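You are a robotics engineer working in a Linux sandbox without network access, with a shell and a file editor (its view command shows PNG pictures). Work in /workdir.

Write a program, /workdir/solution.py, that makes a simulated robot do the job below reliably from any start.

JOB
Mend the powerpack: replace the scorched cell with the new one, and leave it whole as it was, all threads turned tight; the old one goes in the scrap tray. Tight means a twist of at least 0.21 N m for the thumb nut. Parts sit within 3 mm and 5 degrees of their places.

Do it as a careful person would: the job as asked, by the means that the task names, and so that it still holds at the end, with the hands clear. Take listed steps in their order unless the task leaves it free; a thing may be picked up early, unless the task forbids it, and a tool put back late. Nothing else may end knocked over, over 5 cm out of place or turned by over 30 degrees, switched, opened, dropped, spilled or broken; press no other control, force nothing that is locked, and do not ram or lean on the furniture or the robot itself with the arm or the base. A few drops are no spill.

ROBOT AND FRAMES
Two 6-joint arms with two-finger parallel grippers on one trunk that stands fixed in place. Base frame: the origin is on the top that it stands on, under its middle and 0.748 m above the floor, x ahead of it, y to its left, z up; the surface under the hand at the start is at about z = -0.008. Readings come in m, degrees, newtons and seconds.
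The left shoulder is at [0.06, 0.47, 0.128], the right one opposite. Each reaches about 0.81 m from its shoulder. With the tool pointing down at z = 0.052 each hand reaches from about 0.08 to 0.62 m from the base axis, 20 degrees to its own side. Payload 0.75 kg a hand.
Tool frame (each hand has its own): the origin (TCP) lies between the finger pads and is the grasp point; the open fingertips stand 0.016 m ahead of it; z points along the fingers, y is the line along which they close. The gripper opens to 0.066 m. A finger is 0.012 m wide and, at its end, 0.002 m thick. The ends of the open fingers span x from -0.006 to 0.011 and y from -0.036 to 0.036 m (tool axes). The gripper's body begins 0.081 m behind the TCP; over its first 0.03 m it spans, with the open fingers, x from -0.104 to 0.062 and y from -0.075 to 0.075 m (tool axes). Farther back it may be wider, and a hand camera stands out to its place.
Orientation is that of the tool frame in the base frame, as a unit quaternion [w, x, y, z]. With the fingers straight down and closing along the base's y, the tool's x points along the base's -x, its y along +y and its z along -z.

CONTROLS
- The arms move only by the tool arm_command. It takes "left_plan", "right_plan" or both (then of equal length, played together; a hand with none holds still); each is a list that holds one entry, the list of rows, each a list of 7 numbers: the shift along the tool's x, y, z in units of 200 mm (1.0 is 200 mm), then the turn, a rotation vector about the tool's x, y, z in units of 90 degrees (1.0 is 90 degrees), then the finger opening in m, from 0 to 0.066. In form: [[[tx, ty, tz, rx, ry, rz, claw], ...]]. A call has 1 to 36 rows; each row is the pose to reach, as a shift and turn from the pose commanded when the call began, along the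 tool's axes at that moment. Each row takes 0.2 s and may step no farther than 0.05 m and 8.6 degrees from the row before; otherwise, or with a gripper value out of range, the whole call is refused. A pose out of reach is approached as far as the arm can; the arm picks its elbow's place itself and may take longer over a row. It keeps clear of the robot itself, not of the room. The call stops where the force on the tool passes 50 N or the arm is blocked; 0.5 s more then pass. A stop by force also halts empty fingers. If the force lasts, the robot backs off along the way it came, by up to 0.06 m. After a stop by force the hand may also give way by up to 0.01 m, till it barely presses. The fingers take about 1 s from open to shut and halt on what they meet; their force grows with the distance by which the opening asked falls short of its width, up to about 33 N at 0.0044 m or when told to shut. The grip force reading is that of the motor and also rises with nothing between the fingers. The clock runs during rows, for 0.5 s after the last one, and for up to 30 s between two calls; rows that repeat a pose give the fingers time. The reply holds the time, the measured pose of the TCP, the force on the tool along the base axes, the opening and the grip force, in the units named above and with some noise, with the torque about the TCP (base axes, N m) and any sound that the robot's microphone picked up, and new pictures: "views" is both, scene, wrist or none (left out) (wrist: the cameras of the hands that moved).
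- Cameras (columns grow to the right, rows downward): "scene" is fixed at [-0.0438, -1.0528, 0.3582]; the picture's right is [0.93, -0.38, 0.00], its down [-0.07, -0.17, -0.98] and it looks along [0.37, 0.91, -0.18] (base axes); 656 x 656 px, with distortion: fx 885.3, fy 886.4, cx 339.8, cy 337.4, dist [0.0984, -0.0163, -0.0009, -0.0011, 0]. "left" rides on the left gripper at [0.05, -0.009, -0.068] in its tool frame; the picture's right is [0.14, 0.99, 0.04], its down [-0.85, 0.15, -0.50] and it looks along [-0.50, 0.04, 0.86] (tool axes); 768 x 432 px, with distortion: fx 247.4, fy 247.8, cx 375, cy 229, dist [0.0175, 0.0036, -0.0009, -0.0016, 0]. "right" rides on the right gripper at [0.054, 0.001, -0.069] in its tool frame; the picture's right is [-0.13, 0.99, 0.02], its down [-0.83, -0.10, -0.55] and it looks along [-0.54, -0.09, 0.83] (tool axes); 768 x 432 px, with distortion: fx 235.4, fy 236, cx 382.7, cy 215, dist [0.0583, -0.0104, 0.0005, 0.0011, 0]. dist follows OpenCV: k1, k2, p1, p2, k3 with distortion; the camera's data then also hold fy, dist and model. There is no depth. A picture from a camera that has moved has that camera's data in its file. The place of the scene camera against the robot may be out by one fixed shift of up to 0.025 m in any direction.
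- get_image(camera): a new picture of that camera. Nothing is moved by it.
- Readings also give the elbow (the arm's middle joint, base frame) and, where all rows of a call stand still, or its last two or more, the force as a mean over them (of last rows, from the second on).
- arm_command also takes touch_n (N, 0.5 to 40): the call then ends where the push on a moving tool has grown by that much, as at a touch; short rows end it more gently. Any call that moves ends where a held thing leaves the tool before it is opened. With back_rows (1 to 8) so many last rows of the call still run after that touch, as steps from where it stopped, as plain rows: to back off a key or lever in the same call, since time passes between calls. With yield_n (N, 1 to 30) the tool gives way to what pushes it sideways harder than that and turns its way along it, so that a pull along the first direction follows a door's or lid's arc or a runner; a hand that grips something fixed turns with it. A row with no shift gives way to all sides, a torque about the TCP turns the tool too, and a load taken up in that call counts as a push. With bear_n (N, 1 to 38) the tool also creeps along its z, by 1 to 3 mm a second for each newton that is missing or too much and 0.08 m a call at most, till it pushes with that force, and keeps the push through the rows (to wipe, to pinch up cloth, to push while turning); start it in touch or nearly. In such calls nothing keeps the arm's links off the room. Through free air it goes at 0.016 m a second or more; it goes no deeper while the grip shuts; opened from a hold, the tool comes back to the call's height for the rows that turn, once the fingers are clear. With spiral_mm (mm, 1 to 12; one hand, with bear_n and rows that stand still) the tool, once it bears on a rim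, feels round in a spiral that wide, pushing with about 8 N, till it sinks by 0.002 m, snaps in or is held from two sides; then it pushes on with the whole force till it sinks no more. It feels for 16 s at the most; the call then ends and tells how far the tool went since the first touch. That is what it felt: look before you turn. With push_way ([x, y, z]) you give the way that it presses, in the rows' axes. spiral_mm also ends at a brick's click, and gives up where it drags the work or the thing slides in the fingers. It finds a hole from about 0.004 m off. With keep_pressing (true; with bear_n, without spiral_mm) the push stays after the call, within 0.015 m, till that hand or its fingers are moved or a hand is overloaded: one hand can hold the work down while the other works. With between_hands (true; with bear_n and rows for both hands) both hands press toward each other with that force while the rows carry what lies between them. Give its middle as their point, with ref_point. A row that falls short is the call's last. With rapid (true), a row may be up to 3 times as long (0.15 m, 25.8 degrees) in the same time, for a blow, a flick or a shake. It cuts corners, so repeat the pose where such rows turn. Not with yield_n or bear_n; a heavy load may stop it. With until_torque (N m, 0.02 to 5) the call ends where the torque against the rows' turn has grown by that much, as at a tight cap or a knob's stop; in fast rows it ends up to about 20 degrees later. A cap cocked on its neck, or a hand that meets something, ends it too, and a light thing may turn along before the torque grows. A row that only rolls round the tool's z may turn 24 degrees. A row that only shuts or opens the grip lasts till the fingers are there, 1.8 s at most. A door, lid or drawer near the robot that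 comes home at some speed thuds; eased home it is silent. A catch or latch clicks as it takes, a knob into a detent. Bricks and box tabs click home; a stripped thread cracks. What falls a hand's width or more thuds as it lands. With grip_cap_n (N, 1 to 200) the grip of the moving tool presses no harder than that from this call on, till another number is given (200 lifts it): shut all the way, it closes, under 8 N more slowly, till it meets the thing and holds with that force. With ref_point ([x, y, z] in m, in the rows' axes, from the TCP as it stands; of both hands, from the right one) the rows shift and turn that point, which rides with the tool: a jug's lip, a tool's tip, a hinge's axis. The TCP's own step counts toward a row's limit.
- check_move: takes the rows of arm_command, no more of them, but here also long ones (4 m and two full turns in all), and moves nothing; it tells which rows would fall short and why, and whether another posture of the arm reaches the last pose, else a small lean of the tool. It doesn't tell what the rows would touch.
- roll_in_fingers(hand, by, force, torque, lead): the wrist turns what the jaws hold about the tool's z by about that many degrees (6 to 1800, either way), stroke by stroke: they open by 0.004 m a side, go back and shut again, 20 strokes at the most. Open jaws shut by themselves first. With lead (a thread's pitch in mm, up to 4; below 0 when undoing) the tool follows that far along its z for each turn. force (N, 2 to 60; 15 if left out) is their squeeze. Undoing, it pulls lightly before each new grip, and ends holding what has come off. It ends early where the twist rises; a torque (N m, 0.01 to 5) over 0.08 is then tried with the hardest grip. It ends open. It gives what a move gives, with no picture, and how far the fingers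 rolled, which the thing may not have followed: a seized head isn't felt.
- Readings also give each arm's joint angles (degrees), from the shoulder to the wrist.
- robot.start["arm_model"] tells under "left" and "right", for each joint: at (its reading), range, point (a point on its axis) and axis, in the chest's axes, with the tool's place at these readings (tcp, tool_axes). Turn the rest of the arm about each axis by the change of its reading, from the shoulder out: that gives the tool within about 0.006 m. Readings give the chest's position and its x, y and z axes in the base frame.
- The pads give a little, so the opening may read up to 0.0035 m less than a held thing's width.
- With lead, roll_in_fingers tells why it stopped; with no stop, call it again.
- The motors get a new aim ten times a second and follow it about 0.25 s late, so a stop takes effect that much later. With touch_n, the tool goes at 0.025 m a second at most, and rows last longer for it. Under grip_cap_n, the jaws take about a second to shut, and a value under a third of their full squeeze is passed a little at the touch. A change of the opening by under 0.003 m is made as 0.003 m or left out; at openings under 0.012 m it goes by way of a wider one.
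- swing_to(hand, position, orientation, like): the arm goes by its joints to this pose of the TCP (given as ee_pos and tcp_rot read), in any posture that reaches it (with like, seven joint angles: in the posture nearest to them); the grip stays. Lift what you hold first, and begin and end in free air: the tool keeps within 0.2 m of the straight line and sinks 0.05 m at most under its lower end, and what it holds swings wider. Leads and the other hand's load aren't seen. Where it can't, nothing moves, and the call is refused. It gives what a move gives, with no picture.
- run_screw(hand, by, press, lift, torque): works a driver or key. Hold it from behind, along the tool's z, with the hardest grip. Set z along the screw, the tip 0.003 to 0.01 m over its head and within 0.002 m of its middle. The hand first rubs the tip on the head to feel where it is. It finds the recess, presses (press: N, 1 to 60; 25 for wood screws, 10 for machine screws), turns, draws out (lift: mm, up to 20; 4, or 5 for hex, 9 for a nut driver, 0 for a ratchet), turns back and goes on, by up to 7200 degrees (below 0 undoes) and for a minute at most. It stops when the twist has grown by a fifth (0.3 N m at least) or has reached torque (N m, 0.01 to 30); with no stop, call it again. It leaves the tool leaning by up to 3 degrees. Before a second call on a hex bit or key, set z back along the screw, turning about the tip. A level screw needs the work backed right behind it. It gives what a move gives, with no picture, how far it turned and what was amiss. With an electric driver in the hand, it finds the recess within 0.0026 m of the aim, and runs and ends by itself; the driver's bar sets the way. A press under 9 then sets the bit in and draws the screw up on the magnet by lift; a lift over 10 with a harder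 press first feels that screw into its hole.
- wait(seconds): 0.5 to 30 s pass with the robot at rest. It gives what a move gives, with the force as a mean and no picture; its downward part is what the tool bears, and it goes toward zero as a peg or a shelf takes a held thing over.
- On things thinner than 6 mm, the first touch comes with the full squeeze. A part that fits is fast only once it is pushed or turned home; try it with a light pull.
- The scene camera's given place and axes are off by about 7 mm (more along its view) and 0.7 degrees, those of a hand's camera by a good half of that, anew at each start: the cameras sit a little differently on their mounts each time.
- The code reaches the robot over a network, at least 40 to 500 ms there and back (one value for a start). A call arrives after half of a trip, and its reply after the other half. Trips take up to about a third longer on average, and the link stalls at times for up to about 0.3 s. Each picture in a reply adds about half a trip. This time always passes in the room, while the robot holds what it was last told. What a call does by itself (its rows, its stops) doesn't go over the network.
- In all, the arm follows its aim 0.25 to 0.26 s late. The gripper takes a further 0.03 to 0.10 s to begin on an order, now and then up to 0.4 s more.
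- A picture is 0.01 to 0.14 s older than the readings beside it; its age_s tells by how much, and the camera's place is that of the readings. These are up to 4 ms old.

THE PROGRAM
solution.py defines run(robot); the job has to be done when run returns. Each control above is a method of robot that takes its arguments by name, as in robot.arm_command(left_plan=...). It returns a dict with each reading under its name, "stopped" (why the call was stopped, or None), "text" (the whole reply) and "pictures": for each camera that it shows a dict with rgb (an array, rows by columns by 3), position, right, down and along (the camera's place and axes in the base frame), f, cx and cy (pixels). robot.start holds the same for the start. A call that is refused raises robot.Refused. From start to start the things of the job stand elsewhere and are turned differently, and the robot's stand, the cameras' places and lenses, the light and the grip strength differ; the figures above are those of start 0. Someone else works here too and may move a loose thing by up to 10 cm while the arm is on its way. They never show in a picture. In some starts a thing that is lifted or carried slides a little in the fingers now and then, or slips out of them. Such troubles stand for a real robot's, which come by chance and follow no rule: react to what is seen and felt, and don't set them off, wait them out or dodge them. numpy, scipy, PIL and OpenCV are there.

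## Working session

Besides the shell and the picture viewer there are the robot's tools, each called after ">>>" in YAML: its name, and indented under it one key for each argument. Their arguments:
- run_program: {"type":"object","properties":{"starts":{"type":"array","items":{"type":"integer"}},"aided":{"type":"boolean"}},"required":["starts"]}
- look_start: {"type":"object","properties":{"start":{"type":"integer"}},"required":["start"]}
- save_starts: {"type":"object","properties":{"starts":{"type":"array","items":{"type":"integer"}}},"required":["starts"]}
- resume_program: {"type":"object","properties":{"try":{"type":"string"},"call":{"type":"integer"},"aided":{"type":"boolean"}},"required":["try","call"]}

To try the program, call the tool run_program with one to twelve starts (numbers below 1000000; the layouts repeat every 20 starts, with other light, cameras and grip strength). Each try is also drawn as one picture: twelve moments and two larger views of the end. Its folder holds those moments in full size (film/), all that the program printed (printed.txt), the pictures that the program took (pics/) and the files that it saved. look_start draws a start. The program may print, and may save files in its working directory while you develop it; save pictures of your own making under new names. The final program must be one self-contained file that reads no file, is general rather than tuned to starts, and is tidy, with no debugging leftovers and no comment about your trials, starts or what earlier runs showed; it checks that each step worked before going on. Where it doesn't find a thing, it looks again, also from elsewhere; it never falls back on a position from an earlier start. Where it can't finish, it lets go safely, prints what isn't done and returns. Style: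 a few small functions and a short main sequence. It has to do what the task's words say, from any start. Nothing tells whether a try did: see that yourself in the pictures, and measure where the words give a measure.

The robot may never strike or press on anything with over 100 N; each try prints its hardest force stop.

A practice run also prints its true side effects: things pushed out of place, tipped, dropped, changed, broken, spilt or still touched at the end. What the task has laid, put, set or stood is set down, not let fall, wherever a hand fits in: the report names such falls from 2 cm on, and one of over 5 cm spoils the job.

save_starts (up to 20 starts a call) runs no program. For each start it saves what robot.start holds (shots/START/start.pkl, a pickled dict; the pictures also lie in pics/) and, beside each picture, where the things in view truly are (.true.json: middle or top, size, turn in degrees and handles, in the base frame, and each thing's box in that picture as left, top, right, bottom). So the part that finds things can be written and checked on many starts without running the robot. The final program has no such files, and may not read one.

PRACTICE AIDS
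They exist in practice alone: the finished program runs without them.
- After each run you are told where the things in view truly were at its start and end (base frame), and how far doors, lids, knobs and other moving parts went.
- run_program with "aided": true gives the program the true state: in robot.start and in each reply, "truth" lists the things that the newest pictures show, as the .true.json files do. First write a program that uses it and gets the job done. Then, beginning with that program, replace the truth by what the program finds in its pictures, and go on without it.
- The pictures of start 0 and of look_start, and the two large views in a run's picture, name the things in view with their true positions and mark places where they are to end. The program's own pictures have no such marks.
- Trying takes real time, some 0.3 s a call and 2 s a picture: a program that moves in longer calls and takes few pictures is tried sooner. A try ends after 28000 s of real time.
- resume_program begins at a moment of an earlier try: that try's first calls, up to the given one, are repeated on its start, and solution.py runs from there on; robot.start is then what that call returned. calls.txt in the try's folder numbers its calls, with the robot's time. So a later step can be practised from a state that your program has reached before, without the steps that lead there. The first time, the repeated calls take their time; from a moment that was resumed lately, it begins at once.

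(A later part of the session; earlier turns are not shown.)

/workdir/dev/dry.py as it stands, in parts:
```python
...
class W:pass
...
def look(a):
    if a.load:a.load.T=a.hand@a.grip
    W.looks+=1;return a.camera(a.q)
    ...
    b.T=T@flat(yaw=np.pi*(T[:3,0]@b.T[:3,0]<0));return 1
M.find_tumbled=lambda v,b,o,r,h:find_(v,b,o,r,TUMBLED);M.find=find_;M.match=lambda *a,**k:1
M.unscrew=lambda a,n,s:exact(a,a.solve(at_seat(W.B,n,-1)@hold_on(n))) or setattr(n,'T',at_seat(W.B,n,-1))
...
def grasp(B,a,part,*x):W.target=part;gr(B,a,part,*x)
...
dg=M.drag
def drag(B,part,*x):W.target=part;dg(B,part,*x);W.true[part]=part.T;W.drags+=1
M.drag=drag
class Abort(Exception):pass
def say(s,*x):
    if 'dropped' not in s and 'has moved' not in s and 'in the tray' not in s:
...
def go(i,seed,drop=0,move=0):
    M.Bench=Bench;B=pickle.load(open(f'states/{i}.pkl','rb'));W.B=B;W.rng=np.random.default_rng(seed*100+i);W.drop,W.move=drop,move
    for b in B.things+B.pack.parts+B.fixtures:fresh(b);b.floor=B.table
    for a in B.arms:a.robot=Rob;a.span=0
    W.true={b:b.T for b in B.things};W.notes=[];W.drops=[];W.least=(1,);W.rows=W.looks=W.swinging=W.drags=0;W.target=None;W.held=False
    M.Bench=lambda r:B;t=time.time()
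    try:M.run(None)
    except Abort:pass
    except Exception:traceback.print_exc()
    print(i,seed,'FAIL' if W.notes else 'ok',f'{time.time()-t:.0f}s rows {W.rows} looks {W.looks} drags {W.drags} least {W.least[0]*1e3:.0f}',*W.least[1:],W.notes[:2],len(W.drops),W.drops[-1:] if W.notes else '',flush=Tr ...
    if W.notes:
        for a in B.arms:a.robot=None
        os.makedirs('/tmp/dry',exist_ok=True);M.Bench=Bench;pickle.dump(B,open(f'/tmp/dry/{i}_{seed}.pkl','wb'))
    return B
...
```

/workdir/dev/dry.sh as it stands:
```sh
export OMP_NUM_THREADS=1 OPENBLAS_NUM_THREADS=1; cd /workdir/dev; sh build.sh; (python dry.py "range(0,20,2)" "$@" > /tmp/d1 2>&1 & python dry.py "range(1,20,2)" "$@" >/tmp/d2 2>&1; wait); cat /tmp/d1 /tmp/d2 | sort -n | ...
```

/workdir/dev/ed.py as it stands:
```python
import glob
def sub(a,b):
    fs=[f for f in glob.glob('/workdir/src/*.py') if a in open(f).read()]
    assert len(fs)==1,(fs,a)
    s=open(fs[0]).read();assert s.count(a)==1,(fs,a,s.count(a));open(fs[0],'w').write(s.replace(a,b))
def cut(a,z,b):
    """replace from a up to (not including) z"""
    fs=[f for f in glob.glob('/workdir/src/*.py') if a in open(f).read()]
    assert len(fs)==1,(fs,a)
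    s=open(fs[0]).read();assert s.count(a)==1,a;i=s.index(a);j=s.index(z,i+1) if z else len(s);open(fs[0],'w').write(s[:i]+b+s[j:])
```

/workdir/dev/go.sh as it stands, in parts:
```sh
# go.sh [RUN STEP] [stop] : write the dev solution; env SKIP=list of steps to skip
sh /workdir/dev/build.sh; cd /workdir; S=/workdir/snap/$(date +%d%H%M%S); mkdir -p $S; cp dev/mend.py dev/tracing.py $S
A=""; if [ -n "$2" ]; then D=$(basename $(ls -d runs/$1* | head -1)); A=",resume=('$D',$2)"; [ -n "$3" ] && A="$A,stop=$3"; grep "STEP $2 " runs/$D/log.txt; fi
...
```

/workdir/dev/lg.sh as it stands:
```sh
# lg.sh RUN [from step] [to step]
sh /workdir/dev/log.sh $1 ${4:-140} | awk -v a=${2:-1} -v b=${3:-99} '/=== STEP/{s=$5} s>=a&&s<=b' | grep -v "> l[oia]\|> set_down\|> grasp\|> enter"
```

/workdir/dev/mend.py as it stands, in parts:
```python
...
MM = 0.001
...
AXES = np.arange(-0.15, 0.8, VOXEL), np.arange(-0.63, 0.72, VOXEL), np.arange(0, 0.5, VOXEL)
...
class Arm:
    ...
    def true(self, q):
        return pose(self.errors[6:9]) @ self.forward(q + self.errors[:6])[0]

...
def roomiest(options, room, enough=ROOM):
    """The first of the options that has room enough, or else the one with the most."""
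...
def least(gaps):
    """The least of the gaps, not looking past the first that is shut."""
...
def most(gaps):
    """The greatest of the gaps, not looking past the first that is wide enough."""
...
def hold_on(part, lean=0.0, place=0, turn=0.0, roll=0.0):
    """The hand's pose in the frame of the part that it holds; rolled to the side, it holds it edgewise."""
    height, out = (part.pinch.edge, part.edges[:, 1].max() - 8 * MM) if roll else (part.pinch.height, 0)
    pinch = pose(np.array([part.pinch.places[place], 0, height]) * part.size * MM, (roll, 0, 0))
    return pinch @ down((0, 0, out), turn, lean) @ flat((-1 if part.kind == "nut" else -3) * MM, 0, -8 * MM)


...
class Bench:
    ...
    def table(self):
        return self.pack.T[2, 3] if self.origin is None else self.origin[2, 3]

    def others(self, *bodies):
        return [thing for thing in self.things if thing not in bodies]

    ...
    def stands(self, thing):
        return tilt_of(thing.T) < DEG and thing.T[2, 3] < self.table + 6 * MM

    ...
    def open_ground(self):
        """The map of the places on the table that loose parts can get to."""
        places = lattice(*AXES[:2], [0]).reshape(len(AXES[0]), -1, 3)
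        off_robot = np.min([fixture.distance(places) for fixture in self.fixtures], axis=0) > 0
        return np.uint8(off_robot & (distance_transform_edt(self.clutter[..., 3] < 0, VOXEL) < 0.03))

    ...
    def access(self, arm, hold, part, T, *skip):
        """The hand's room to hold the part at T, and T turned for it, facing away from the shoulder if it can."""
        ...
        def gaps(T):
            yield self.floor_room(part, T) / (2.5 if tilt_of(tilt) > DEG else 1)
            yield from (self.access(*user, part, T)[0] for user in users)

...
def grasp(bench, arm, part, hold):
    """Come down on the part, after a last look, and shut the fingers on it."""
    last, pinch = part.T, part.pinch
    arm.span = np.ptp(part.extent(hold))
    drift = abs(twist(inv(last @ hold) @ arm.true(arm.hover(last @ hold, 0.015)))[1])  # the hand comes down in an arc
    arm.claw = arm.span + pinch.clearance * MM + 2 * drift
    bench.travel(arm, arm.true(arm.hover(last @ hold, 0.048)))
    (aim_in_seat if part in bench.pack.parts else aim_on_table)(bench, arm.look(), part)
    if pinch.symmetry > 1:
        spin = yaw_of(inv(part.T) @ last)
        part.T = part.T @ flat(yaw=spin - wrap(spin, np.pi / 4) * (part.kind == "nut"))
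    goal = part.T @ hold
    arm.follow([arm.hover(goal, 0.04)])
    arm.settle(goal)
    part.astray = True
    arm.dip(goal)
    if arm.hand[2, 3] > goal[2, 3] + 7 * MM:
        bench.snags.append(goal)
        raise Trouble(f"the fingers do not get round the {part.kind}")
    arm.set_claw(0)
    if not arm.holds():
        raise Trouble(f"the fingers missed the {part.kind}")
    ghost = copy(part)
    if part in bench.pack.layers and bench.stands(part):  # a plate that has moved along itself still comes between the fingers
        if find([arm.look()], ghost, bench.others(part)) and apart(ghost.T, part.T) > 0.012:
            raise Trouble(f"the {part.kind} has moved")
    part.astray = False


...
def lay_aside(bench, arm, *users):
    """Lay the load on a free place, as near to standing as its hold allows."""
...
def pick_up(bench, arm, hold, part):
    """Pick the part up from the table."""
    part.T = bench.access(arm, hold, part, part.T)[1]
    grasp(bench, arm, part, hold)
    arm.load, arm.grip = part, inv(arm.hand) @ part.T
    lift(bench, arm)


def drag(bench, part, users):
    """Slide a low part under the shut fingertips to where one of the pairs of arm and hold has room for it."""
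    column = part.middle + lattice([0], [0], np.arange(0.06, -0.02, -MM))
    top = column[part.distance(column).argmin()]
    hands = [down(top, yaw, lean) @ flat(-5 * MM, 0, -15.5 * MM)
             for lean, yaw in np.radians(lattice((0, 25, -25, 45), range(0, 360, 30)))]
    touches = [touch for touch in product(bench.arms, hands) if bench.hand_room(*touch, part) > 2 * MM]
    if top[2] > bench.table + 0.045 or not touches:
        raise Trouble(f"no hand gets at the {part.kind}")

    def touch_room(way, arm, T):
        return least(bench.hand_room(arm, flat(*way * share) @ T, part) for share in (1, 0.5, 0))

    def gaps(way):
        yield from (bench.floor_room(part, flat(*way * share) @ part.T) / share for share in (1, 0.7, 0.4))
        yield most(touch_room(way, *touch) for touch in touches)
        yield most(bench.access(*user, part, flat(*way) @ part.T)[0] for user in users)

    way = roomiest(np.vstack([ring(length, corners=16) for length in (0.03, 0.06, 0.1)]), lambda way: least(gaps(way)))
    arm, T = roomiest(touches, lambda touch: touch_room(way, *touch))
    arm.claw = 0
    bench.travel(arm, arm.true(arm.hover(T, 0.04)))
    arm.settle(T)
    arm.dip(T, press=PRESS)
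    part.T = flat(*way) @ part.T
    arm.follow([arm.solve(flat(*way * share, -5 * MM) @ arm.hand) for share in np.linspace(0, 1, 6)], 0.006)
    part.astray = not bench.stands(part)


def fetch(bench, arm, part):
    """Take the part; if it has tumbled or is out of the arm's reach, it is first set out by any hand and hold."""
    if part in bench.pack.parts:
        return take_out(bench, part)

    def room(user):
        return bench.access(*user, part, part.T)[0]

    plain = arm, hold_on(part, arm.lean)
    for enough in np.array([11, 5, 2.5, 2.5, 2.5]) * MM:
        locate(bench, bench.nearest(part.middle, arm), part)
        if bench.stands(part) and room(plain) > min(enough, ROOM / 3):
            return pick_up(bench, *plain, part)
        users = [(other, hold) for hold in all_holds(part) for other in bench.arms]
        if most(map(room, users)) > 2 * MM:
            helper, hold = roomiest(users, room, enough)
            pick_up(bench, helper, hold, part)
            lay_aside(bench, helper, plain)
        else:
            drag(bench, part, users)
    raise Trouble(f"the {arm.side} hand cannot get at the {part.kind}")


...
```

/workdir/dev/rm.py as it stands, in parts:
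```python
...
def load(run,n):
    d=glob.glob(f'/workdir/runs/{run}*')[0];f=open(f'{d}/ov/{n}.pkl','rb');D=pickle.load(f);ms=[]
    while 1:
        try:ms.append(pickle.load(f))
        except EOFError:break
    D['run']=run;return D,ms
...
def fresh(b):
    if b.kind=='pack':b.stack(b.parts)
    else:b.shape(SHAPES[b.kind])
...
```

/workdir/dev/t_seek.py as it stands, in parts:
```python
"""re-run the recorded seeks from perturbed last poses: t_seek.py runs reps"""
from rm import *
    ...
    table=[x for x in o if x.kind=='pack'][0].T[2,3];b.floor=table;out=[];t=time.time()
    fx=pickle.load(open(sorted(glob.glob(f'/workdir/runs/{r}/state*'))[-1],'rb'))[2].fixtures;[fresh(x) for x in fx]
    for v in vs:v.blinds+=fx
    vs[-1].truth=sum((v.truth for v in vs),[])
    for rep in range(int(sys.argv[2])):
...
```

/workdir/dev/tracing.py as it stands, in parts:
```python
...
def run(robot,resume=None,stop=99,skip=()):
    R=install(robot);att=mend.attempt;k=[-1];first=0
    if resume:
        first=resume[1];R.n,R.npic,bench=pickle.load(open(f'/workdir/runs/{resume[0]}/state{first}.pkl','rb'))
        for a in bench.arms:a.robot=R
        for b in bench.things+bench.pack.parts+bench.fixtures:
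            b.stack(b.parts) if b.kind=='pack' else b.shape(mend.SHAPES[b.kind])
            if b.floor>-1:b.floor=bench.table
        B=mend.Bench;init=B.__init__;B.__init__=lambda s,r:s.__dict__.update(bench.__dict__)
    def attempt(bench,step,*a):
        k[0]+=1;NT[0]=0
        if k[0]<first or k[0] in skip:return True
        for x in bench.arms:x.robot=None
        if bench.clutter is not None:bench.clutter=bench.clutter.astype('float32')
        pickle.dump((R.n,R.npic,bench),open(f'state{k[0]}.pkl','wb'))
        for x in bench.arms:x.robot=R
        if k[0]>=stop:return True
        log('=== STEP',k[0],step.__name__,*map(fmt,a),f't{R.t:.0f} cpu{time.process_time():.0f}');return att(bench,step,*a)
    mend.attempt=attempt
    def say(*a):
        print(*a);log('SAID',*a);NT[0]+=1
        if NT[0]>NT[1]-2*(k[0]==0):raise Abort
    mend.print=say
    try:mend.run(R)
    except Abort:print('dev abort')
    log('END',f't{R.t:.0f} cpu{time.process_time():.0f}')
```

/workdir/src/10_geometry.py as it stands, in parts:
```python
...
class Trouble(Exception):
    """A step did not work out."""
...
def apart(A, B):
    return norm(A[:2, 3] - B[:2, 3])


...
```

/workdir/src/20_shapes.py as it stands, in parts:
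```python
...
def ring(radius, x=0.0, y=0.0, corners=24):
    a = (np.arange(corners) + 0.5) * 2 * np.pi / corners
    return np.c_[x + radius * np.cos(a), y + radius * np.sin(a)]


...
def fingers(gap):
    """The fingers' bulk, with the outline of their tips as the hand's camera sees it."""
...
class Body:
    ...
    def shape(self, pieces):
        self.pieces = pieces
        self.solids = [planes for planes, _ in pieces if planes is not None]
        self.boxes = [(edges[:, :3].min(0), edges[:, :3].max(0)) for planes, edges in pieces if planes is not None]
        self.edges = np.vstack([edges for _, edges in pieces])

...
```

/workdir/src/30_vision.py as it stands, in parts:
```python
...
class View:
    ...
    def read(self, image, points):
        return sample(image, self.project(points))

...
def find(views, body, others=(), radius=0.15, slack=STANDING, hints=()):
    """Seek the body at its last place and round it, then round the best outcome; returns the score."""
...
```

```bash
cd /workdir/dev; python - <<'E'
from ed import *
sub('''    ghost = copy(part)
    if part in bench.pack.layers and bench.stands(part):  # a plate that has moved along itself still comes between the fingers
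        if find([arm.look()], ghost, bench.others(part)) and apart(ghost.T, part.T) > 0.012:
            raise Trouble(f"the {part.kind} has moved")
    part.astray = False
''','''    part.astray = False
''')
sub('''    """Pick the part up from the table."""
    part.T = bench.access(arm, hold, part, part.T)[1]
    grasp(bench, arm, part, hold)
''','''    """Pick the part up from the table; a plate that has just moved along itself still comes between the fingers."""
    part.T = bench.access(arm, hold, part, part.T)[1]
    grasp(bench, arm, part, hold)
    if part in bench.pack.layers and bench.stands(part) and np.allclose(hold, hold_on(part)):
        ghost = copy(part)
        part.astray = find([arm.look()], ghost, bench.others(part)) and apart(ghost.T, part.T) > 0.012
        if part.astray:
            raise Trouble(f"the {part.kind} has moved")
''')
sub('''    """Slide a low part under the shut fingertips to where one of the pairs of arm and hold has room for it."""
''','''    """Slide a low part under the shut fingertips to where a pair of arm and hold has room for it; False if it can't."""
''')
sub('''    if top[2] > bench.table + 0.045 or not touches:
        raise Trouble(f"no hand gets at the {part.kind}")
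''','''    ways = np.vstack([ring(length, corners=16) for length in (0.03, 0.06, 0.1)])
''')
sub('''    way = roomiest(np.vstack([ring(length, corners=16) for length in (0.03, 0.06, 0.1)]), lambda way: least(gaps(way)))
''','''    if top[2] > bench.table + 0.045 or most(least(gaps(way)) for way in ways) < 5 * MM:
        return False
    way = roomiest(ways, lambda way: least(gaps(way)))
''')
sub('''    part.astray = not bench.stands(part)

''','''    part.astray = not bench.stands(part)
    return True

''')
sub('''        if most(map(room, users)) > 2 * MM:
''','''        if most(map(room, users)) > min(enough, 5 * MM) or not drag(bench, part, users):
''')
sub('''            lay_aside(bench, helper, plain)
        else:
            drag(bench, part, users)
''','''            lay_aside(bench, helper, plain)
''')
E
sh build.sh
cat >> rm.py <<'E'
def modernise(B):
    if not hasattr(B,'snags'):B.snags=[]
    n=len(AXES[1])-B.clutter.shape[1]
    if n:B.clutter=np.pad(B.clutter,((0,0),(0,n),(0,0)),mode='edge')
    g=B.open_ground()
    for b in B.things+B.pack.parts:
        if b.kind not in('pack','tray'):b.ground=g
    return B
E
python - <<'E'
import re
s=open('dry.py').read()
s=s.replace("    for a in B.arms:a.robot=Rob;a.span=0\n","    for a in B.arms:a.robot=Rob;a.span=0\n    modernise(B)\n")
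s=s.replace("def drag(B,part,*x):W.target=part;dg(B,part,*x);W.true[part]=part.T;W.drags+=1","def drag(B,part,*x):\n    W.target=part;r=dg(B,part,*x)\n    if r:W.true[part]=part.T;W.drags+=1\n    return r")
open('dry.py','w').write(s)
s=open('t_seek.py').read()
s=s.replace("""    fx=pickle.load(open(sorted(glob.glob(f'/workdir/runs/{r}/state*'))[-1],'rb'))[2].fixtures;[fresh(x) for x in fx]
    for v in vs:v.blinds+=fx
""","""    B=pickle.load(open(sorted(glob.glob(f'/workdir/runs/{r}/state*'))[-1],'rb'))[2];[fresh(x) for x in B.fixtures]
    b.ground=modernise(B).open_ground()
""")
open('t_seek.py','w').write(s)
s=open('tracing.py').read()
s=s.replace("""        B=mend.Bench;init=""","""        bench.snags=[];bench.clutter=np.pad(bench.clutter,((0,0),(0,len(mend.AXES[1])-bench.clutter.shape[1]),(0,0)),mode='edge')
        for b in bench.things+bench.pack.parts:
            if b.floor>-1:b.ground=bench.open_ground()
        B=mend.Bench;init=""")
open('tracing.py','w').write(s)
E
sh dry.sh "[2]" 0.12 0.03 | cut -c1-330
```

```text
 ~~~^^^^^^^^^^^
 ~~~^^^^^^^^^^^
 ~~~^^^^^^^^^^^
 ~~~^^^^^^^^^^^
 ~~~^^^^^^^^^^^
 ~~~^^^^^^^^^^^
 ~~~^^^^^^^^^^^
 ~~~^^^^^^^^^^^
 ~~~^^^^^^^^^^^
 ~~~^^^^^^^^^^^
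 ~~~^^^^^^^^^^^
 ~~~^^^^^^^^^^^
 ~~~^^^^^^^^^^^
 ~~~^^^^^^^^^^^
 ~~~^^^^^^^^^^^
 ~~~^^^^^^^^^^^
 ~~~^^^^^^^^^^^
 ~~~^^^^^^^^^^^
 ~~~~~~~~~~~^^^^^^^^^^^^
 ~~~~~~~~~~~^^^^^^^^^^^^
 ~~~~~~~^^^^^^^^^^^^^^^^^^
 ~~~~~~~^^^^^^^^^^^^^^^^^^
 ~~~~~~~^^^^^^^^^^^^^^^^^^
 ~~~~~~~^^^^^^^^^^^^^^^^^^
 ~~~~~~~^^^^^^^^^^^^^^^^^^
 ~~~~~~~^^^^^^^^^^^^^^^^^^
 ~~~~~~~^^^^^^^^^^^^^^^^^^
 ~~~~~~~^^^^^^^^^^^^^^^^^^
 ~~~~~~~^^^^^^^^^^^^^^^^^^
 ~~~~~~~^^^^^^^^^^^^^^^^^^
 ~~~~~~~^^^^^^^^^^^^^^^^^^
 ~~~~~~~^^^^^^^^^^^^^^^^^^
 ~~~~~~~^^^^^^^^^^^^^^^^^^
 ~~~~~~~^^^^^^^^^^^^^^^^^^
 ~~~~~~~^^^^^^^^^^^^^^^^^^
 ~~~~~~~^^^^^^^^^^^^^^^^^^
 ~~~~~~~^^^^^^^^^^^^^^^^^^
 ~~~~~~~^^^^^^^^^^^^^^^^^^
 ~~~~~^^^^^^
 ~~~~~^^^^^^
 ~~~~~^^^^^^
 ~~~~~^^^^^^
 ~~~~~^^^^^^
 ~~~~~^^^^^^
 ~~~~~^^^^^^
 ~~~~~^^^^^^
 ~~~~~^^^^^^
 ~~~~~^^^^^^
 ~~~~~^^^^^^
 ~~~~~^^^^^^
 ~~~~~^^^^^^
 ~~~~~^^^^^^
 ~~~~~^^^^^^
 ~~~~~^^^^^^
 ~~~~~^^^^^^
 ~~~~~^^^^^^
 W.step=title(step,*p);return step is M.survey or att(B,step,*p)
 W.step=title(step,*p);return step is M.survey or att(B,step,*p)
 W.step=title(step,*p);return step is M.survey or att(B,step,*p)
 W.step=title(step,*p);return step is M.survey or att(B,step,*p)
 W.step=title(step,*p);return step is M.survey or att(B,step,*p)
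 W.step=title(step,*p);return step is M.survey or att(B,step,*p)
 W.step=title(step,*p);return step is M.survey or att(B,step,*p)
 W.step=title(step,*p);return step is M.survey or att(B,step,*p)
 W.step=title(step,*p);return step is M.survey or att(B,step,*p)
 W.step=title(step,*p);return step is M.survey or att(B,step,*p)
 W.step=title(step,*p);return step is M.survey or att(B,step,*p)
 W.step=title(step,*p);return step is M.survey or att(B,step,*p)
 W.step=title(step,*p);return step is M.survey or att(B,step,*p)
 W.step=title(step,*p);return step is M.survey or att(B,step,*p)
 W.step=title(step,*p);return step is M.survey or att(B,step,*p)
 W.step=title(step,*p);return step is M.survey or att(B,step,*p)
 W.step=title(step,*p);return step is M.survey or att(B,step,*p)
 W.step=title(step,*p);return step is M.survey or att(B,step,*p)
 fetch(bench, arm, part)
 fetch(bench, arm, part)
 fetch(bench, arm, part)
 fetch(bench, arm, part)
 fetch(bench, arm, part)
 fetch(bench, arm, part)
 fetch(bench, bench.left, part)
 fetch(bench, bench.left, part)
 fetch(bench, bench.left, part)
 fetch(bench, bench.left, part)
 fetch(bench, bench.left, part)
 fetch(bench, bench.left, part)
 fetch(bench, bench.left, part)
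 fetch(bench, bench.left, part)
 fetch(bench, bench.left, part)
 fetch(bench, bench.left, part)
 if old in bench.things and is_scrapped(bench, arm):
 if old in bench.things and is_scrapped(bench, arm):
 locate(bench, bench.nearest(part.middle, arm), part)
 locate(bench, bench.nearest(part.middle, arm), part)
 locate(bench, bench.nearest(part.middle, arm), part)
 locate(bench, bench.nearest(part.middle, arm), part)
 locate(bench, bench.nearest(part.middle, arm), part)
 locate(bench, bench.nearest(part.middle, arm), part)
 locate(bench, bench.nearest(part.middle, arm), part)
 locate(bench, bench.nearest(part.middle, arm), part)
 locate(bench, bench.nearest(part.middle, arm), part)
 locate(bench, bench.nearest(part.middle, arm), part)
 locate(bench, bench.nearest(part.middle, arm), part)
 locate(bench, bench.nearest(part.middle, arm), part)
 locate(bench, bench.nearest(part.middle, arm), part)
 locate(bench, bench.nearest(part.middle, arm), part)
 locate(bench, bench.nearest(part.middle, arm), part)
 locate(bench, bench.nearest(part.middle, arm), part)
 locate(bench, bench.nearest(thing.middle, arm), thing)
 locate(bench, bench.nearest(thing.middle, arm), thing)
 mount(bench, part)
 mount(bench, part)
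 mount(bench, part)
 mount(bench, part)
 mount(bench, part)
 mount(bench, part)
 put_on(bench, bench.new)
 put_on(bench, bench.new)
 score = (find_tumbled if body.kind not in ("pack", "tray") else find)(views, body, others, radius, hints=hints)
 score = (find_tumbled if body.kind not in ("pack", "tray") else find)(views, body, others, radius, hints=hints)
 score = (find_tumbled if body.kind not in ("pack", "tray") else find)(views, body, others, radius, hints=hints)
 score = (find_tumbled if body.kind not in ("pack", "tray") else find)(views, body, others, radius, hints=hints)
 score = (find_tumbled if body.kind not in ("pack", "tray") else find)(views, body, others, radius, hints=hints)
 score = (find_tumbled if body.kind not in ("pack", "tray") else find)(views, body, others, radius, hints=hints)
 score = (find_tumbled if body.kind not in ("pack", "tray") else find)(views, body, others, radius, hints=hints)
 score = (find_tumbled if body.kind not in ("pack", "tray") else find)(views, body, others, radius, hints=hints)
 score = (find_tumbled if body.kind not in ("pack", "tray") else find)(views, body, others, radius, hints=hints)
 score = (find_tumbled if body.kind not in ("pack", "tray") else find)(views, body, others, radius, hints=hints)
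 score = (find_tumbled if body.kind not in ("pack", "tray") else find)(views, body, others, radius, hints=hints)
 score = (find_tumbled if body.kind not in ("pack", "tray") else find)(views, body, others, radius, hints=hints)
 score = (find_tumbled if body.kind not in ("pack", "tray") else find)(views, body, others, radius, hints=hints)
 score = (find_tumbled if body.kind not in ("pack", "tray") else find)(views, body, others, radius, hints=hints)
 score = (find_tumbled if body.kind not in ("pack", "tray") else find)(views, body, others, radius, hints=hints)
 score = (find_tumbled if body.kind not in ("pack", "tray") else find)(views, body, others, radius, hints=hints)
 score = (find_tumbled if body.kind not in ("pack", "tray") else find)(views, body, others, radius, hints=hints)
 score = (find_tumbled if body.kind not in ("pack", "tray") else find)(views, body, others, radius, hints=hints)
 seek(bench, body)
 seek(bench, body)
 seek(bench, body)
 seek(bench, body)
 seek(bench, body)
 seek(bench, body)
 seek(bench, body)
 seek(bench, body)
 seek(bench, body)
 seek(bench, body)
 seek(bench, body)
 seek(bench, body)
 seek(bench, body)
 seek(bench, body)
 seek(bench, body)
 seek(bench, body)
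 seek(bench, body)
 seek(bench, body)
 step(bench, *parts)
 step(bench, *parts)
 step(bench, *parts)
 step(bench, *parts)
 step(bench, *parts)
 step(bench, *parts)
 step(bench, *parts)
 step(bench, *parts)
 step(bench, *parts)
 step(bench, *parts)
 step(bench, *parts)
 step(bench, *parts)
 step(bench, *parts)
 step(bench, *parts)
 step(bench, *parts)
 step(bench, *parts)
 step(bench, *parts)
 step(bench, *parts)
 try:M.run(None)
 try:M.run(None)
 try:M.run(None)
 try:M.run(None)
 try:M.run(None)
 try:M.run(None)
 try:M.run(None)
 try:M.run(None)
 try:M.run(None)
 try:M.run(None)
 try:M.run(None)
 try:M.run(None)
 try:M.run(None)
 try:M.run(None)
 try:M.run(None)
 try:M.run(None)
 try:M.run(None)
 try:M.run(None)
 while steps and attempt(bench, *steps[0]):
 while steps and attempt(bench, *steps[0]):
 while steps and attempt(bench, *steps[0]):
 while steps and attempt(bench, *steps[0]):
 while steps and attempt(bench, *steps[0]):
 while steps and attempt(bench, *steps[0]):
 while steps and attempt(bench, *steps[0]):
 while steps and attempt(bench, *steps[0]):
 while steps and attempt(bench, *steps[0]):
 while steps and attempt(bench, *steps[0]):
 while steps and attempt(bench, *steps[0]):
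 while steps and attempt(bench, *steps[0]):
 while steps and attempt(bench, *steps[0]):
 while steps and attempt(bench, *steps[0]):
 while steps and attempt(bench, *steps[0]):
 while steps and attempt(bench, *steps[0]):
 while steps and attempt(bench, *steps[0]):
 while steps and attempt(bench, *steps[0]):
 ~~~~^^^^^^^^^^^^^
 ~~~~^^^^^^^^^^^^^
 ~~~~^^^^^^^^^^^^^
 ~~~~^^^^^^^^^^^^^
 ~~~~^^^^^^^^^^^^^
 ~~~~^^^^^^^^^^^^^
 ~~~~^^^^^^^^^^^^^
 ~~~~^^^^^^^^^^^^^
 ~~~~^^^^^^^^^^^^^
 ~~~~^^^^^^^^^^^^^
 ~~~~^^^^^^^^^^^^^
 ~~~~^^^^^^^^^^^^^
 ~~~~^^^^^^^^^^^^^
 ~~~~^^^^^^^^^^^^^
 ~~~~^^^^^^^^^^^^^
 ~~~~^^^^^^^^^^^^^
 ~~~~^^^^^^^^^^^^^
 ~~~~^^^^^^^^^^^^^
 ~~~~^^^^^^^^^^^^^^^
 ~~~~^^^^^^^^^^^^^^^
 ~~~~^^^^^^^^^^^^^^^
 ~~~~^^^^^^^^^^^^^^^
 ~~~~^^^^^^^^^^^^^^^
 ~~~~^^^^^^^^^^^^^^^
 ~~~~^^^^^^^^^^^^^^^
 ~~~~^^^^^^^^^^^^^^^
 ~~~~^^^^^^^^^^^^^^^
 ~~~~^^^^^^^^^^^^^^^
 ~~~~^^^^^^^^^^^^^^^
 ~~~~^^^^^^^^^^^^^^^
 ~~~~^^^^^^^^^^^^^^^
 ~~~~^^^^^^^^^^^^^^^
 ~~~~^^^^^^^^^^^^^^^
 ~~~~^^^^^^^^^^^^^^^
 ~~~~^^^^^^^^^^^^^^^
 ~~~~^^^^^^^^^^^^^^^
 ~~~~~^^^^^^^^^^^^^
 ~~~~~^^^^^^^^^^^^^
 ~~~~~^^^^^^^^^^^^^
 ~~~~~^^^^^^^^^^^^^
 ~~~~~^^^^^^^^^^^^^
 ~~~~~^^^^^^^^^^^^^
 ~~~~~^^^^^^^^^^^^^^^^^^
 ~~~~~^^^^^^^^^^^^^^^^^^
 ~~~~~^^^^^^^^^^^^^^^^^^
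 ~~~~~^^^^^^^^^^^^^^^^^^
 ~~~~~^^^^^^^^^^^^^^^^^^
 ~~~~~^^^^^^^^^^^^^^^^^^
 ~~~~~^^^^^^^^^^^^^^^^^^^^^^^^^
 ~~~~~^^^^^^^^^^^^^^^^^^^^^^^^^
 ~~~~~^^^^^^^^^^^^^^^^^^^^^^^^^
 ~~~~~^^^^^^^^^^^^^^^^^^^^^^^^^
 ~~~~~^^^^^^^^^^^^^^^^^^^^^^^^^
 ~~~~~^^^^^^^^^^^^^^^^^^^^^^^^^
 ~~~~~^^^^^^^^^^^^^^^^^^^^^^^^^
 ~~~~~^^^^^^^^^^^^^^^^^^^^^^^^^
 ~~~~~^^^^^^^^^^^^^^^^^^^^^^^^^
 ~~~~~^^^^^^^^^^^^^^^^^^^^^^^^^
 ~~~~~~^^^^^^^^^^^^^^^^^^
 ~~~~~~^^^^^^^^^^^^^^^^^^
 ~~~~~~^^^^^^^^^^^^^^^^^^^^^^^^^^^^^^^^^^^^^^^^^^^^^^
 ~~~~~~^^^^^^^^^^^^^^^^^^^^^^^^^^^^^^^^^^^^^^^^^^^^^^
 ~~~~~~^^^^^^^^^^^^^^^^^^^^^^^^^^^^^^^^^^^^^^^^^^^^^^
 ~~~~~~^^^^^^^^^^^^^^^^^^^^^^^^^^^^^^^^^^^^^^^^^^^^^^
 ~~~~~~^^^^^^^^^^^^^^^^^^^^^^^^^^^^^^^^^^^^^^^^^^^^^^
 ~~~~~~^^^^^^^^^^^^^^^^^^^^^^^^^^^^^^^^^^^^^^^^^^^^^^
 ~~~~~~^^^^^^^^^^^^^^^^^^^^^^^^^^^^^^^^^^^^^^^^^^^^^^
 ~~~~~~^^^^^^^^^^^^^^^^^^^^^^^^^^^^^^^^^^^^^^^^^^^^^^
 ~~~~~~^^^^^^^^^^^^^^^^^^^^^^^^^^^^^^^^^^^^^^^^^^^^^^
 ~~~~~~^^^^^^^^^^^^^^^^^^^^^^^^^^^^^^^^^^^^^^^^^^^^^^
 ~~~~~~^^^^^^^^^^^^^^^^^^^^^^^^^^^^^^^^^^^^^^^^^^^^^^
 ~~~~~~^^^^^^^^^^^^^^^^^^^^^^^^^^^^^^^^^^^^^^^^^^^^^^
 ~~~~~~^^^^^^^^^^^^^^^^^^^^^^^^^^^^^^^^^^^^^^^^^^^^^^
 ~~~~~~^^^^^^^^^^^^^^^^^^^^^^^^^^^^^^^^^^^^^^^^^^^^^^
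 ~~~~~~^^^^^^^^^^^^^^^^^^^^^^^^^^^^^^^^^^^^^^^^^^^^^^
 ~~~~~~^^^^^^^^^^^^^^^^^^^^^^^^^^^^^^^^^^^^^^^^^^^^^^
 ~~~~~~^^^^^^^^^^^^^^^^^^^^^^^^^^^^^^^^^^^^^^^^^^^^^^^^
 ~~~~~~^^^^^^^^^^^^^^^^^^^^^^^^^^^^^^^^^^^^^^^^^^^^^^^^
 File "/workdir/dev/dry.py", line 103, in go
 File "/workdir/dev/dry.py", line 103, in go
 File "/workdir/dev/dry.py", line 103, in go
 File "/workdir/dev/dry.py", line 103, in go
 File "/workdir/dev/dry.py", line 103, in go
 File "/workdir/dev/dry.py", line 103, in go
 File "/workdir/dev/dry.py", line 103, in go
 File "/workdir/dev/dry.py", line 103, in go
 File "/workdir/dev/dry.py", line 103, in go
 File "/workdir/dev/dry.py", line 103, in go
 File "/workdir/dev/dry.py", line 103, in go
 File "/workdir/dev/dry.py", line 103, in go
 File "/workdir/dev/dry.py", line 103, in go
 File "/workdir/dev/dry.py", line 103, in go
 File "/workdir/dev/dry.py", line 103, in go
 File "/workdir/dev/dry.py", line 103, in go
 File "/workdir/dev/dry.py", line 103, in go
 File "/workdir/dev/dry.py", line 103, in go
 File "/workdir/dev/dry.py", line 94, in attempt
 File "/workdir/dev/dry.py", line 94, in attempt
 File "/workdir/dev/dry.py", line 94, in attempt
 File "/workdir/dev/dry.py", line 94, in attempt
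 File "/workdir/dev/dry.py", line 94, in attempt
 File "/workdir/dev/dry.py", line 94, in attempt
 File "/workdir/dev/dry.py", line 94, in attempt
 File "/workdir/dev/dry.py", line 94, in attempt
 File "/workdir/dev/dry.py", line 94, in attempt
 File "/workdir/dev/dry.py", line 94, in attempt
 File "/workdir/dev/dry.py", line 94, in attempt
 File "/workdir/dev/dry.py", line 94, in attempt
 File "/workdir/dev/dry.py", line 94, in attempt
 File "/workdir/dev/dry.py", line 94, in attempt
 File "/workdir/dev/dry.py", line 94, in attempt
 File "/workdir/dev/dry.py", line 94, in attempt
 File "/workdir/dev/dry.py", line 94, in attempt
 File "/workdir/dev/dry.py", line 94, in attempt
 File "/workdir/dev/mend.py", line 1208, in seek
 File "/workdir/dev/mend.py", line 1208, in seek
 File "/workdir/dev/mend.py", line 1208, in seek
 File "/workdir/dev/mend.py", line 1208, in seek
 File "/workdir/dev/mend.py", line 1208, in seek
 File "/workdir/dev/mend.py", line 1208, in seek
 File "/workdir/dev/mend.py", line 1208, in seek
 File "/workdir/dev/mend.py", line 1208, in seek
 File "/workdir/dev/mend.py", line 1208, in seek
 File "/workdir/dev/mend.py", line 1208, in seek
 File "/workdir/dev/mend.py", line 1208, in seek
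 File "/workdir/dev/mend.py", line 1208, in seek
 File "/workdir/dev/mend.py", line 1208, in seek
 File "/workdir/dev/mend.py", line 1208, in seek
 File "/workdir/dev/mend.py", line 1208, in seek
 File "/workdir/dev/mend.py", line 1208, in seek
 File "/workdir/dev/mend.py", line 1208, in seek
 File "/workdir/dev/mend.py", line 1208, in seek
 File "/workdir/dev/mend.py", line 1236, in locate
 File "/workdir/dev/mend.py", line 1236, in locate
 File "/workdir/dev/mend.py", line 1236, in locate
 File "/workdir/dev/mend.py", line 1236, in locate
 File "/workdir/dev/mend.py", line 1236, in locate
 File "/workdir/dev/mend.py", line 1236, in locate
 File "/workdir/dev/mend.py", line 1236, in locate
 File "/workdir/dev/mend.py", line 1236, in locate
 File "/workdir/dev/mend.py", line 1236, in locate
 File "/workdir/dev/mend.py", line 1236, in locate
 File "/workdir/dev/mend.py", line 1236, in locate
 File "/workdir/dev/mend.py", line 1236, in locate
 File "/workdir/dev/mend.py", line 1236, in locate
 File "/workdir/dev/mend.py", line 1236, in locate
 File "/workdir/dev/mend.py", line 1236, in locate
 File "/workdir/dev/mend.py", line 1236, in locate
 File "/workdir/dev/mend.py", line 1236, in locate
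 File "/workdir/dev/mend.py", line 1236, in locate
 File "/workdir/dev/mend.py", line 1461, in fetch
 File "/workdir/dev/mend.py", line 1461, in fetch
 File "/workdir/dev/mend.py", line 1461, in fetch
 File "/workdir/dev/mend.py", line 1461, in fetch
 File "/workdir/dev/mend.py", line 1461, in fetch
 File "/workdir/dev/mend.py", line 1461, in fetch
 File "/workdir/dev/mend.py", line 1461, in fetch
 File "/workdir/dev/mend.py", line 1461, in fetch
 File "/workdir/dev/mend.py", line 1461, in fetch
 File "/workdir/dev/mend.py", line 1461, in fetch
 File "/workdir/dev/mend.py", line 1461, in fetch
 File "/workdir/dev/mend.py", line 1461, in fetch
 File "/workdir/dev/mend.py", line 1461, in fetch
 File "/workdir/dev/mend.py", line 1461, in fetch
 File "/workdir/dev/mend.py", line 1461, in fetch
 File "/workdir/dev/mend.py", line 1461, in fetch
 File "/workdir/dev/mend.py", line 1587, in mount
 File "/workdir/dev/mend.py", line 1587, in mount
 File "/workdir/dev/mend.py", line 1587, in mount
 File "/workdir/dev/mend.py", line 1587, in mount
 File "/workdir/dev/mend.py", line 1587, in mount
 File "/workdir/dev/mend.py", line 1587, in mount
 File "/workdir/dev/mend.py", line 1661, in take_off
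 File "/workdir/dev/mend.py", line 1661, in take_off
 File "/workdir/dev/mend.py", line 1661, in take_off
 File "/workdir/dev/mend.py", line 1661, in take_off
 File "/workdir/dev/mend.py", line 1661, in take_off
 File "/workdir/dev/mend.py", line 1661, in take_off
 File "/workdir/dev/mend.py", line 1661, in take_off
 File "/workdir/dev/mend.py", line 1661, in take_off
 File "/workdir/dev/mend.py", line 1661, in take_off
 File "/workdir/dev/mend.py", line 1661, in take_off
 File "/workdir/dev/mend.py", line 1667, in is_scrapped
 File "/workdir/dev/mend.py", line 1667, in is_scrapped
 File "/workdir/dev/mend.py", line 1680, in scrap_old_cell
 File "/workdir/dev/mend.py", line 1680, in scrap_old_cell
 File "/workdir/dev/mend.py", line 1693, in fit_new_cell
 File "/workdir/dev/mend.py", line 1693, in fit_new_cell
 File "/workdir/dev/mend.py", line 1698, in put_on
 File "/workdir/dev/mend.py", line 1698, in put_on
 File "/workdir/dev/mend.py", line 1698, in put_on
 File "/workdir/dev/mend.py", line 1698, in put_on
 File "/workdir/dev/mend.py", line 1698, in put_on
 File "/workdir/dev/mend.py", line 1698, in put_on
 File "/workdir/dev/mend.py", line 1714, in attempt
 File "/workdir/dev/mend.py", line 1714, in attempt
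 File "/workdir/dev/mend.py", line 1714, in attempt
 File "/workdir/dev/mend.py", line 1714, in attempt
 File "/workdir/dev/mend.py", line 1714, in attempt
 File "/workdir/dev/mend.py", line 1714, in attempt
 File "/workdir/dev/mend.py", line 1714, in attempt
 File "/workdir/dev/mend.py", line 1714, in attempt
 File "/workdir/dev/mend.py", line 1714, in attempt
 File "/workdir/dev/mend.py", line 1714, in attempt
 File "/workdir/dev/mend.py", line 1714, in attempt
 File "/workdir/dev/mend.py", line 1714, in attempt
 File "/workdir/dev/mend.py", line 1714, in attempt
 File "/workdir/dev/mend.py", line 1714, in attempt
 File "/workdir/dev/mend.py", line 1714, in attempt
 File "/workdir/dev/mend.py", line 1714, in attempt
 File "/workdir/dev/mend.py", line 1714, in attempt
 File "/workdir/dev/mend.py", line 1714, in attempt
 File "/workdir/dev/mend.py", line 1733, in run
 File "/workdir/dev/mend.py", line 1733, in run
 File "/workdir/dev/mend.py", line 1733, in run
 File "/workdir/dev/mend.py", line 1733, in run
 File "/workdir/dev/mend.py", line 1733, in run
 File "/workdir/dev/mend.py", line 1733, in run
 File "/workdir/dev/mend.py", line 1733, in run
 File "/workdir/dev/mend.py", line 1733, in run
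 File "/workdir/dev/mend.py", line 1733, in run
 File "/workdir/dev/mend.py", line 1733, in run
 File "/workdir/dev/mend.py", line 1733, in run
 File "/workdir/dev/mend.py", line 1733, in run
 File "/workdir/dev/mend.py", line 1733, in run
 File "/workdir/dev/mend.py", line 1733, in run
 File "/workdir/dev/mend.py", line 1733, in run
 File "/workdir/dev/mend.py", line 1733, in run
 File "/workdir/dev/mend.py", line 1733, in run
 File "/workdir/dev/mend.py", line 1733, in run
0 2 ok 27s rows 2137 looks 100 drags 0 least -5 scrap old cell right [ 309. -475. 310.] [] 0 
Traceback (most recent call last):
Traceback (most recent call last):
Traceback (most recent call last):
Traceback (most recent call last):
Traceback (most recent call last):
Traceback (most recent call last):
Traceback (most recent call last):
Traceback (most recent call last):
Traceback (most recent call last):
Traceback (most recent call last):
Traceback (most recent call last):
Traceback (most recent call last):
Traceback (most recent call last):
Traceback (most recent call last):
Traceback (most recent call last):
Traceback (most recent call last):
Traceback (most recent call last):
Traceback (most recent call last):
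TypeError: <lambda>() got an unexpected keyword argument 'hints'
TypeError: <lambda>() got an unexpected keyword argument 'hints'
TypeError: <lambda>() got an unexpected keyword argument 'hints'
TypeError: <lambda>() got an unexpected keyword argument 'hints'
TypeError: <lambda>() got an unexpected keyword argument 'hints'
TypeError: <lambda>() got an unexpected keyword argument 'hints'
TypeError: <lambda>() got an unexpected keyword argument 'hints'
TypeError: <lambda>() got an unexpected keyword argument 'hints'
TypeError: <lambda>() got an unexpected keyword argument 'hints'
TypeError: <lambda>() got an unexpected keyword argument 'hints'
TypeError: <lambda>() got an unexpected keyword argument 'hints'
TypeError: <lambda>() got an unexpected keyword argument 'hints'
TypeError: <lambda>() got an unexpected keyword argument 'hints'
TypeError: <lambda>() got an unexpected keyword argument 'hints'
TypeError: <lambda>() got an unexpected keyword argument 'hints'
TypeError: <lambda>() got an unexpected keyword argument 'hints'
TypeError: <lambda>() got an unexpected keyword argument 'hints'
TypeError: <lambda>() got an unexpected keyword argument 'hints'
1 2 ok 2s rows 216 looks 9 drags 0 least 21 take off nut left [146. -43. 138.] [] 1 
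2 2 ok 2s rows 279 looks 11 drags 0 least 16 take off nut left [213. 249. 137.] [] 1 
3 2 ok 28s rows 1321 looks 50 drags 0 least 6 scrap old cell left [291. 174. 57.] [] 1 
4 2 ok 15s rows 1209 looks 72 drags 0 least 7 put on bar left [326. 200. 59.] [] 1 
5 2 ok 28s rows 1539 looks 68 drags 0 least -5 bring pack into reach left [392. 121. 236.] [] 1 
6 2 ok 29s rows 1079 looks 45 drags 0 least 6 scrap old cell left [152. 108. 63.] [] 1 
7 2 ok 1s rows 198 looks 9 drags 0 least 23 take off nut left [120. -41. 138.] [] 1 
8 2 ok 33s rows 2232 looks 96 drags 0 least -0 fit new cell right [ 310. -470. 327.] [] 0 
9 2 ok 6s rows 639 looks 25 drags 0 least 8 take off hood left [319. 87. 97.] [] 1 
10 2 ok 15s rows 746 looks 29 drags 0 least 7 take off hood left [206. 72. 100.] [] 1 
11 2 ok 3s rows 373 looks 15 drags 0 least 15 take off nut left [219. 194. 125.] [] 1 
12 2 ok 21s rows 814 looks 40 drags 0 least 6 scrap old cell left [316. 156. 60.] [] 1 
13 2 ok 26s rows 753 looks 31 drags 0 least 9 take off hood left [129. 120. 87.] [] 1 
14 2 ok 12s rows 1756 looks 80 drags 0 least 2 put on handle left [409. 141. 92.] [] 1 
15 2 ok 31s rows 1809 looks 70 drags 0 least 6 scrap old cell left [283. 73. 60.] [] 1 
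16 2 ok 2s rows 281 looks 13 drags 0 least 11 take off nut left [368. 125. 134.] [] 1 
17 2 ok 5s rows 209 looks 9 drags 0 least 21 take off nut left [315. 22. 143.] [] 1 
18 2 ok 2s rows 386 looks 15 drags 0 least 10 take off nut left [181. 129. 136.] [] 1 
19 2 ok 11s rows 970 looks 44 drags 0 least 6 scrap old cell left [388. 129. 63.] [] 1 
```

```bash
cd /workdir/dev; sed -i 's/M.find_tumbled=lambda v,b,o,r,h:/M.find_tumbled=lambda v,b,o,r,hints:/' dry.py; sed -i 's/| sort -n | tr -s/| sort -nu | tr -s/' dry.sh; sed -i 's/sort -nu/sort -u | sort -n/' dry.sh; (sh dry.sh "[2]" 0.12 0.03 > /tmp/dry.out 2>&1 &) ; cat exp57.py; sh lg.sh 059_start87 4 5 200 | head -120
```

```text
import mend,tracing,numpy as np
from mend import *
def tr(a,b):
    v=a.look();t=min([t for t in v.truth if b.kind in t['name']] or [dict(centre=np.zeros(3),yaw=0,tilt=0)],key=lambda t:norm(t['centre'][:2]-b.T[:2,3]));return np.r_[np.array(t['centre'])*1e3,t['yaw'],t['tilt']]
def put_on(B,part):
    a=B.left;bar,pad,board,hood,handle=B.pack.layers;old=PINCHES['board']
    for w,sh in((22,20),(30,55)):
        try:
            PINCHES['board']=old;mend.locate(B,a,board);PINCHES['board']=Pinch(11.5,w,14,1,73,1.5,3)
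            T=board.T;mend.pick_up(B,a,hold_on(board,0,-sh*np.sign(board.T[0,0])),board);print('held',w,a.gap,tr(a,board));mend.lay(B,a,T)
        except Trouble as e:print(w,e,a.gap);mend.free_hand(B,a);board.astray=False
    PINCHES['board']=old
    for b,z,lean,depth in((board,3,0,6),(pad,10,0,6),(bar,8,0,6),(bar,8,25,6),(bar,8,0,3),(B.pack.nuts[0],17,0,6),(handle,34,0,6),(hood,99,0,6)):
        try:
            mend.locate(B,a,b);t0=tr(a,b);p=b.world((0,8*MM*(b.kind=='nut'),z*MM))
            way=max((0.025*np.array([np.cos(x),np.sin(x)]) for x in np.arange(0,6.2,.5)),key=lambda w:B.floor_room(b,flat(*w)@b.T))
            T=roomiest([down(p,a.bearing(p)+y,lean*DEG)@flat(-5*MM,0,-15.5*MM) for y in(0,.7,-.7,1.4,-1.4,2.1,-2.1)],lambda T:B.hand_room(a,T,b))
            a.claw=0;B.travel(a,a.true(a.hover(T,.03)));a.settle(T);a.dip(T,press=PRESS);h=a.hand;r=a.rests()
            a.follow([a.solve(flat(*way*k,-depth*MM)@h) for k in np.linspace(0,1,4)],0.006);F=a.reply['left_wrist_force'];h2=a.hand
            a.follow([a.hover(a.hand,.05)]);a.set_claw(OPEN)
            print(b.kind,lean,depth,r,'way',way*1e3,'hand',(h2-h)[:3,3]*1e3,'part',tr(a,b)-t0,F);b.T=flat(*way*.5)@b.T
        except Trouble as e:print(b.kind,e)
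    raise tracing.Abort
mend.put_on=put_on
[163 p40] === STEP 4 take_off handle t508 cpu161
[163 p40] spot [420. 430. -1.3 0. 0. 0. ]
[167 p41] match pack 0.80 c0.79 d [-0. 0. -0. 0. 0. 0.] err[-5.2 -3.4 0.8] tilt0 
[169 p42] match handle 0.87 c0.67 d [0.8 -0.2 -0.8 0.1 0.1 0. ] err[-6.1 -5.3 1.1] tilt0 
[170 p42] settle [0.4 -0. -0. -0. 0.2 0.2]
[172 p42] dip [0.9 0.2 -0.1 0. 0. 0.1] lag-0.31
[173 p42] set_claw gap 0.0226
[174 p42] slide [0.9 -0.2 0.1 0.3 0.1 0.1] lag-2.51
[175 p43] match handle 0.70 c0.73 d [0.1 0.1 0.8 -0.1 0.3 -0.1] err[-5.4 -6. 1.9] tilt0 
[175 p43] check_load x2.2 z7.3 pitch-0.3
[175 p43] CHAOS handle [358.2 431.3 216.4 -1.6]
[178 p43] set_claw gap 0.0
[178 p43] TROUBLE in lay practice drop
[178 p43] SAID take off handle: practice drop
[179 p43] spot [420. 430. -1.3 0. 0. 0. ]
[179 p43] > seek handle t549
[186 p46] match handle 0.00 c0.60 d [0. 0. -0. -0. 0. 0.] err[4.9 -2.8 -1.2] tilt90 mytilt0
[186 p46] match handle 0.00 c0.70 d [0. -0. 0. -0. -0. 0.] err[-54.9 10.4 -1.1] tilt90 mytilt11
[192 p49] match handle 0.00 c0.56 d [0. -0. -0. 0. 0. -0.] err[51.7 -17.6 -0.7] tilt90 mytilt0
[192 p49] match handle 0.38 c0.36 d [-0. -0.1 0. -0. 0. -0.1] err[1.9 -8. 0.3] tilt90 mytilt90
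[199 p52] match handle 0.00 c0.43 d [-0. 0. -0. -0. 0. -0.] err[0.4 -14.7 -5.6] tilt90 mytilt1
[199 p52] match handle 0.39 c0.42 d [-0. 0. 0. 0. 0. 0.] err[1.6 -7. 2.6] tilt90 mytilt91
[201 p53] match handle 0.37 c0.43 d [1. -0.2 0. 0.2 -0.1 0.1] err[2.5 -7.1 2.1] tilt90 
[204 p53] settle [0.3 0.3 0. -0.3 -0. 0. ]
[207 p53] dip [1.1 0.3 -0.1 -0.4 -0.2 0.3] lag0.17
[208 p53] set_claw gap 0.0108
[209 p53] check_load x3.3 z11.2 pitch-0.4
[209 p53] spot [320. 520. 4.3 -27. -7.2 29.4]
[210 p53] check_load x3.3 z11.2 pitch-0.4
[212 p53] dip [-0.6 -0.4 -0.7 0.7 0.6 -0.3] lag0.78
[213 p53] dip [-1. 0.1 3.1 1.3 1.2 -0.4] lag1.77
[215 p53] slide [1.2 -0.4 -1.3 -0.5 0. 0.4] lag-0.13
[215 p53] > seek handle t690
[216 p53] arm_command heard: thud
[222 p56] match handle 0.67 c0.93 d [-0. 0. -0. 0. 0.1 -0. ] err[4. -5. 0.1] tilt0 mytilt0
[222 p56] match handle 0.67 c0.93 d [-0. -0. 0. -0. 0. 0.] err[4. -5. -0.] tilt0 mytilt1
[228 p59] match handle 0.66 c0.95 d [0. 0. -0. 0. -0.1 -0. ] err[4.1 -5.6 -0.1] tilt0 mytilt1
[228 p59] match handle 0.66 c0.95 d [0. -0. 0. 0. -0. -0.] err[4.1 -5.6 -0.1] tilt0 mytilt1
[230 p60] match handle 0.63 c0.97 d [0.5 -0.6 0.5 0.1 -0.2 0.4] err[4.8 -5.8 1.8] tilt0 
[230 p60] SAID take off handle: there is no room for the hand
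[230 p60] spot [420. 430. -1.3 0. 0. 0. ]
[232 p61] match handle 0.63 c0.97 d [0.1 0.1 -0.1 0. -0.2 -0.1] err[4.6 -5.7 0.5] tilt0 
[232 p61] SAID take off handle: there is no room for the hand
[232 p61] spot [420. 430. -1.3 0. 0. 0. ]
[234 p62] match handle 0.62 c0.95 d [0. -0.1 0.2 0.1 -0.2 -0.1] err[4.7 -5.8 1.1] tilt0 
[234 p62] SAID take off handle: there is no room for the hand
[234 p62] spot [420. 430. -1.3 0. 0. 0. ]
[236 p63] match handle 0.62 c0.97 d [0.1 -0.1 0.1 0.1 -0.2 -0.1] err[4.8 -6.1 1.6] tilt0 
[236 p63] SAID take off handle: there is no room for the hand
[236 p63] spot [420. 430. -1.3 0. 0. 0. ]
[238 p64] match handle 0.63 c0.94 d [0.1 0. -0. 0. -0.2 -0.1] err[4.4 -5.5 1.1] tilt0 
[238 p64] SAID take off handle: there is no room for the hand
[238 p64] END t787 cpu258
```

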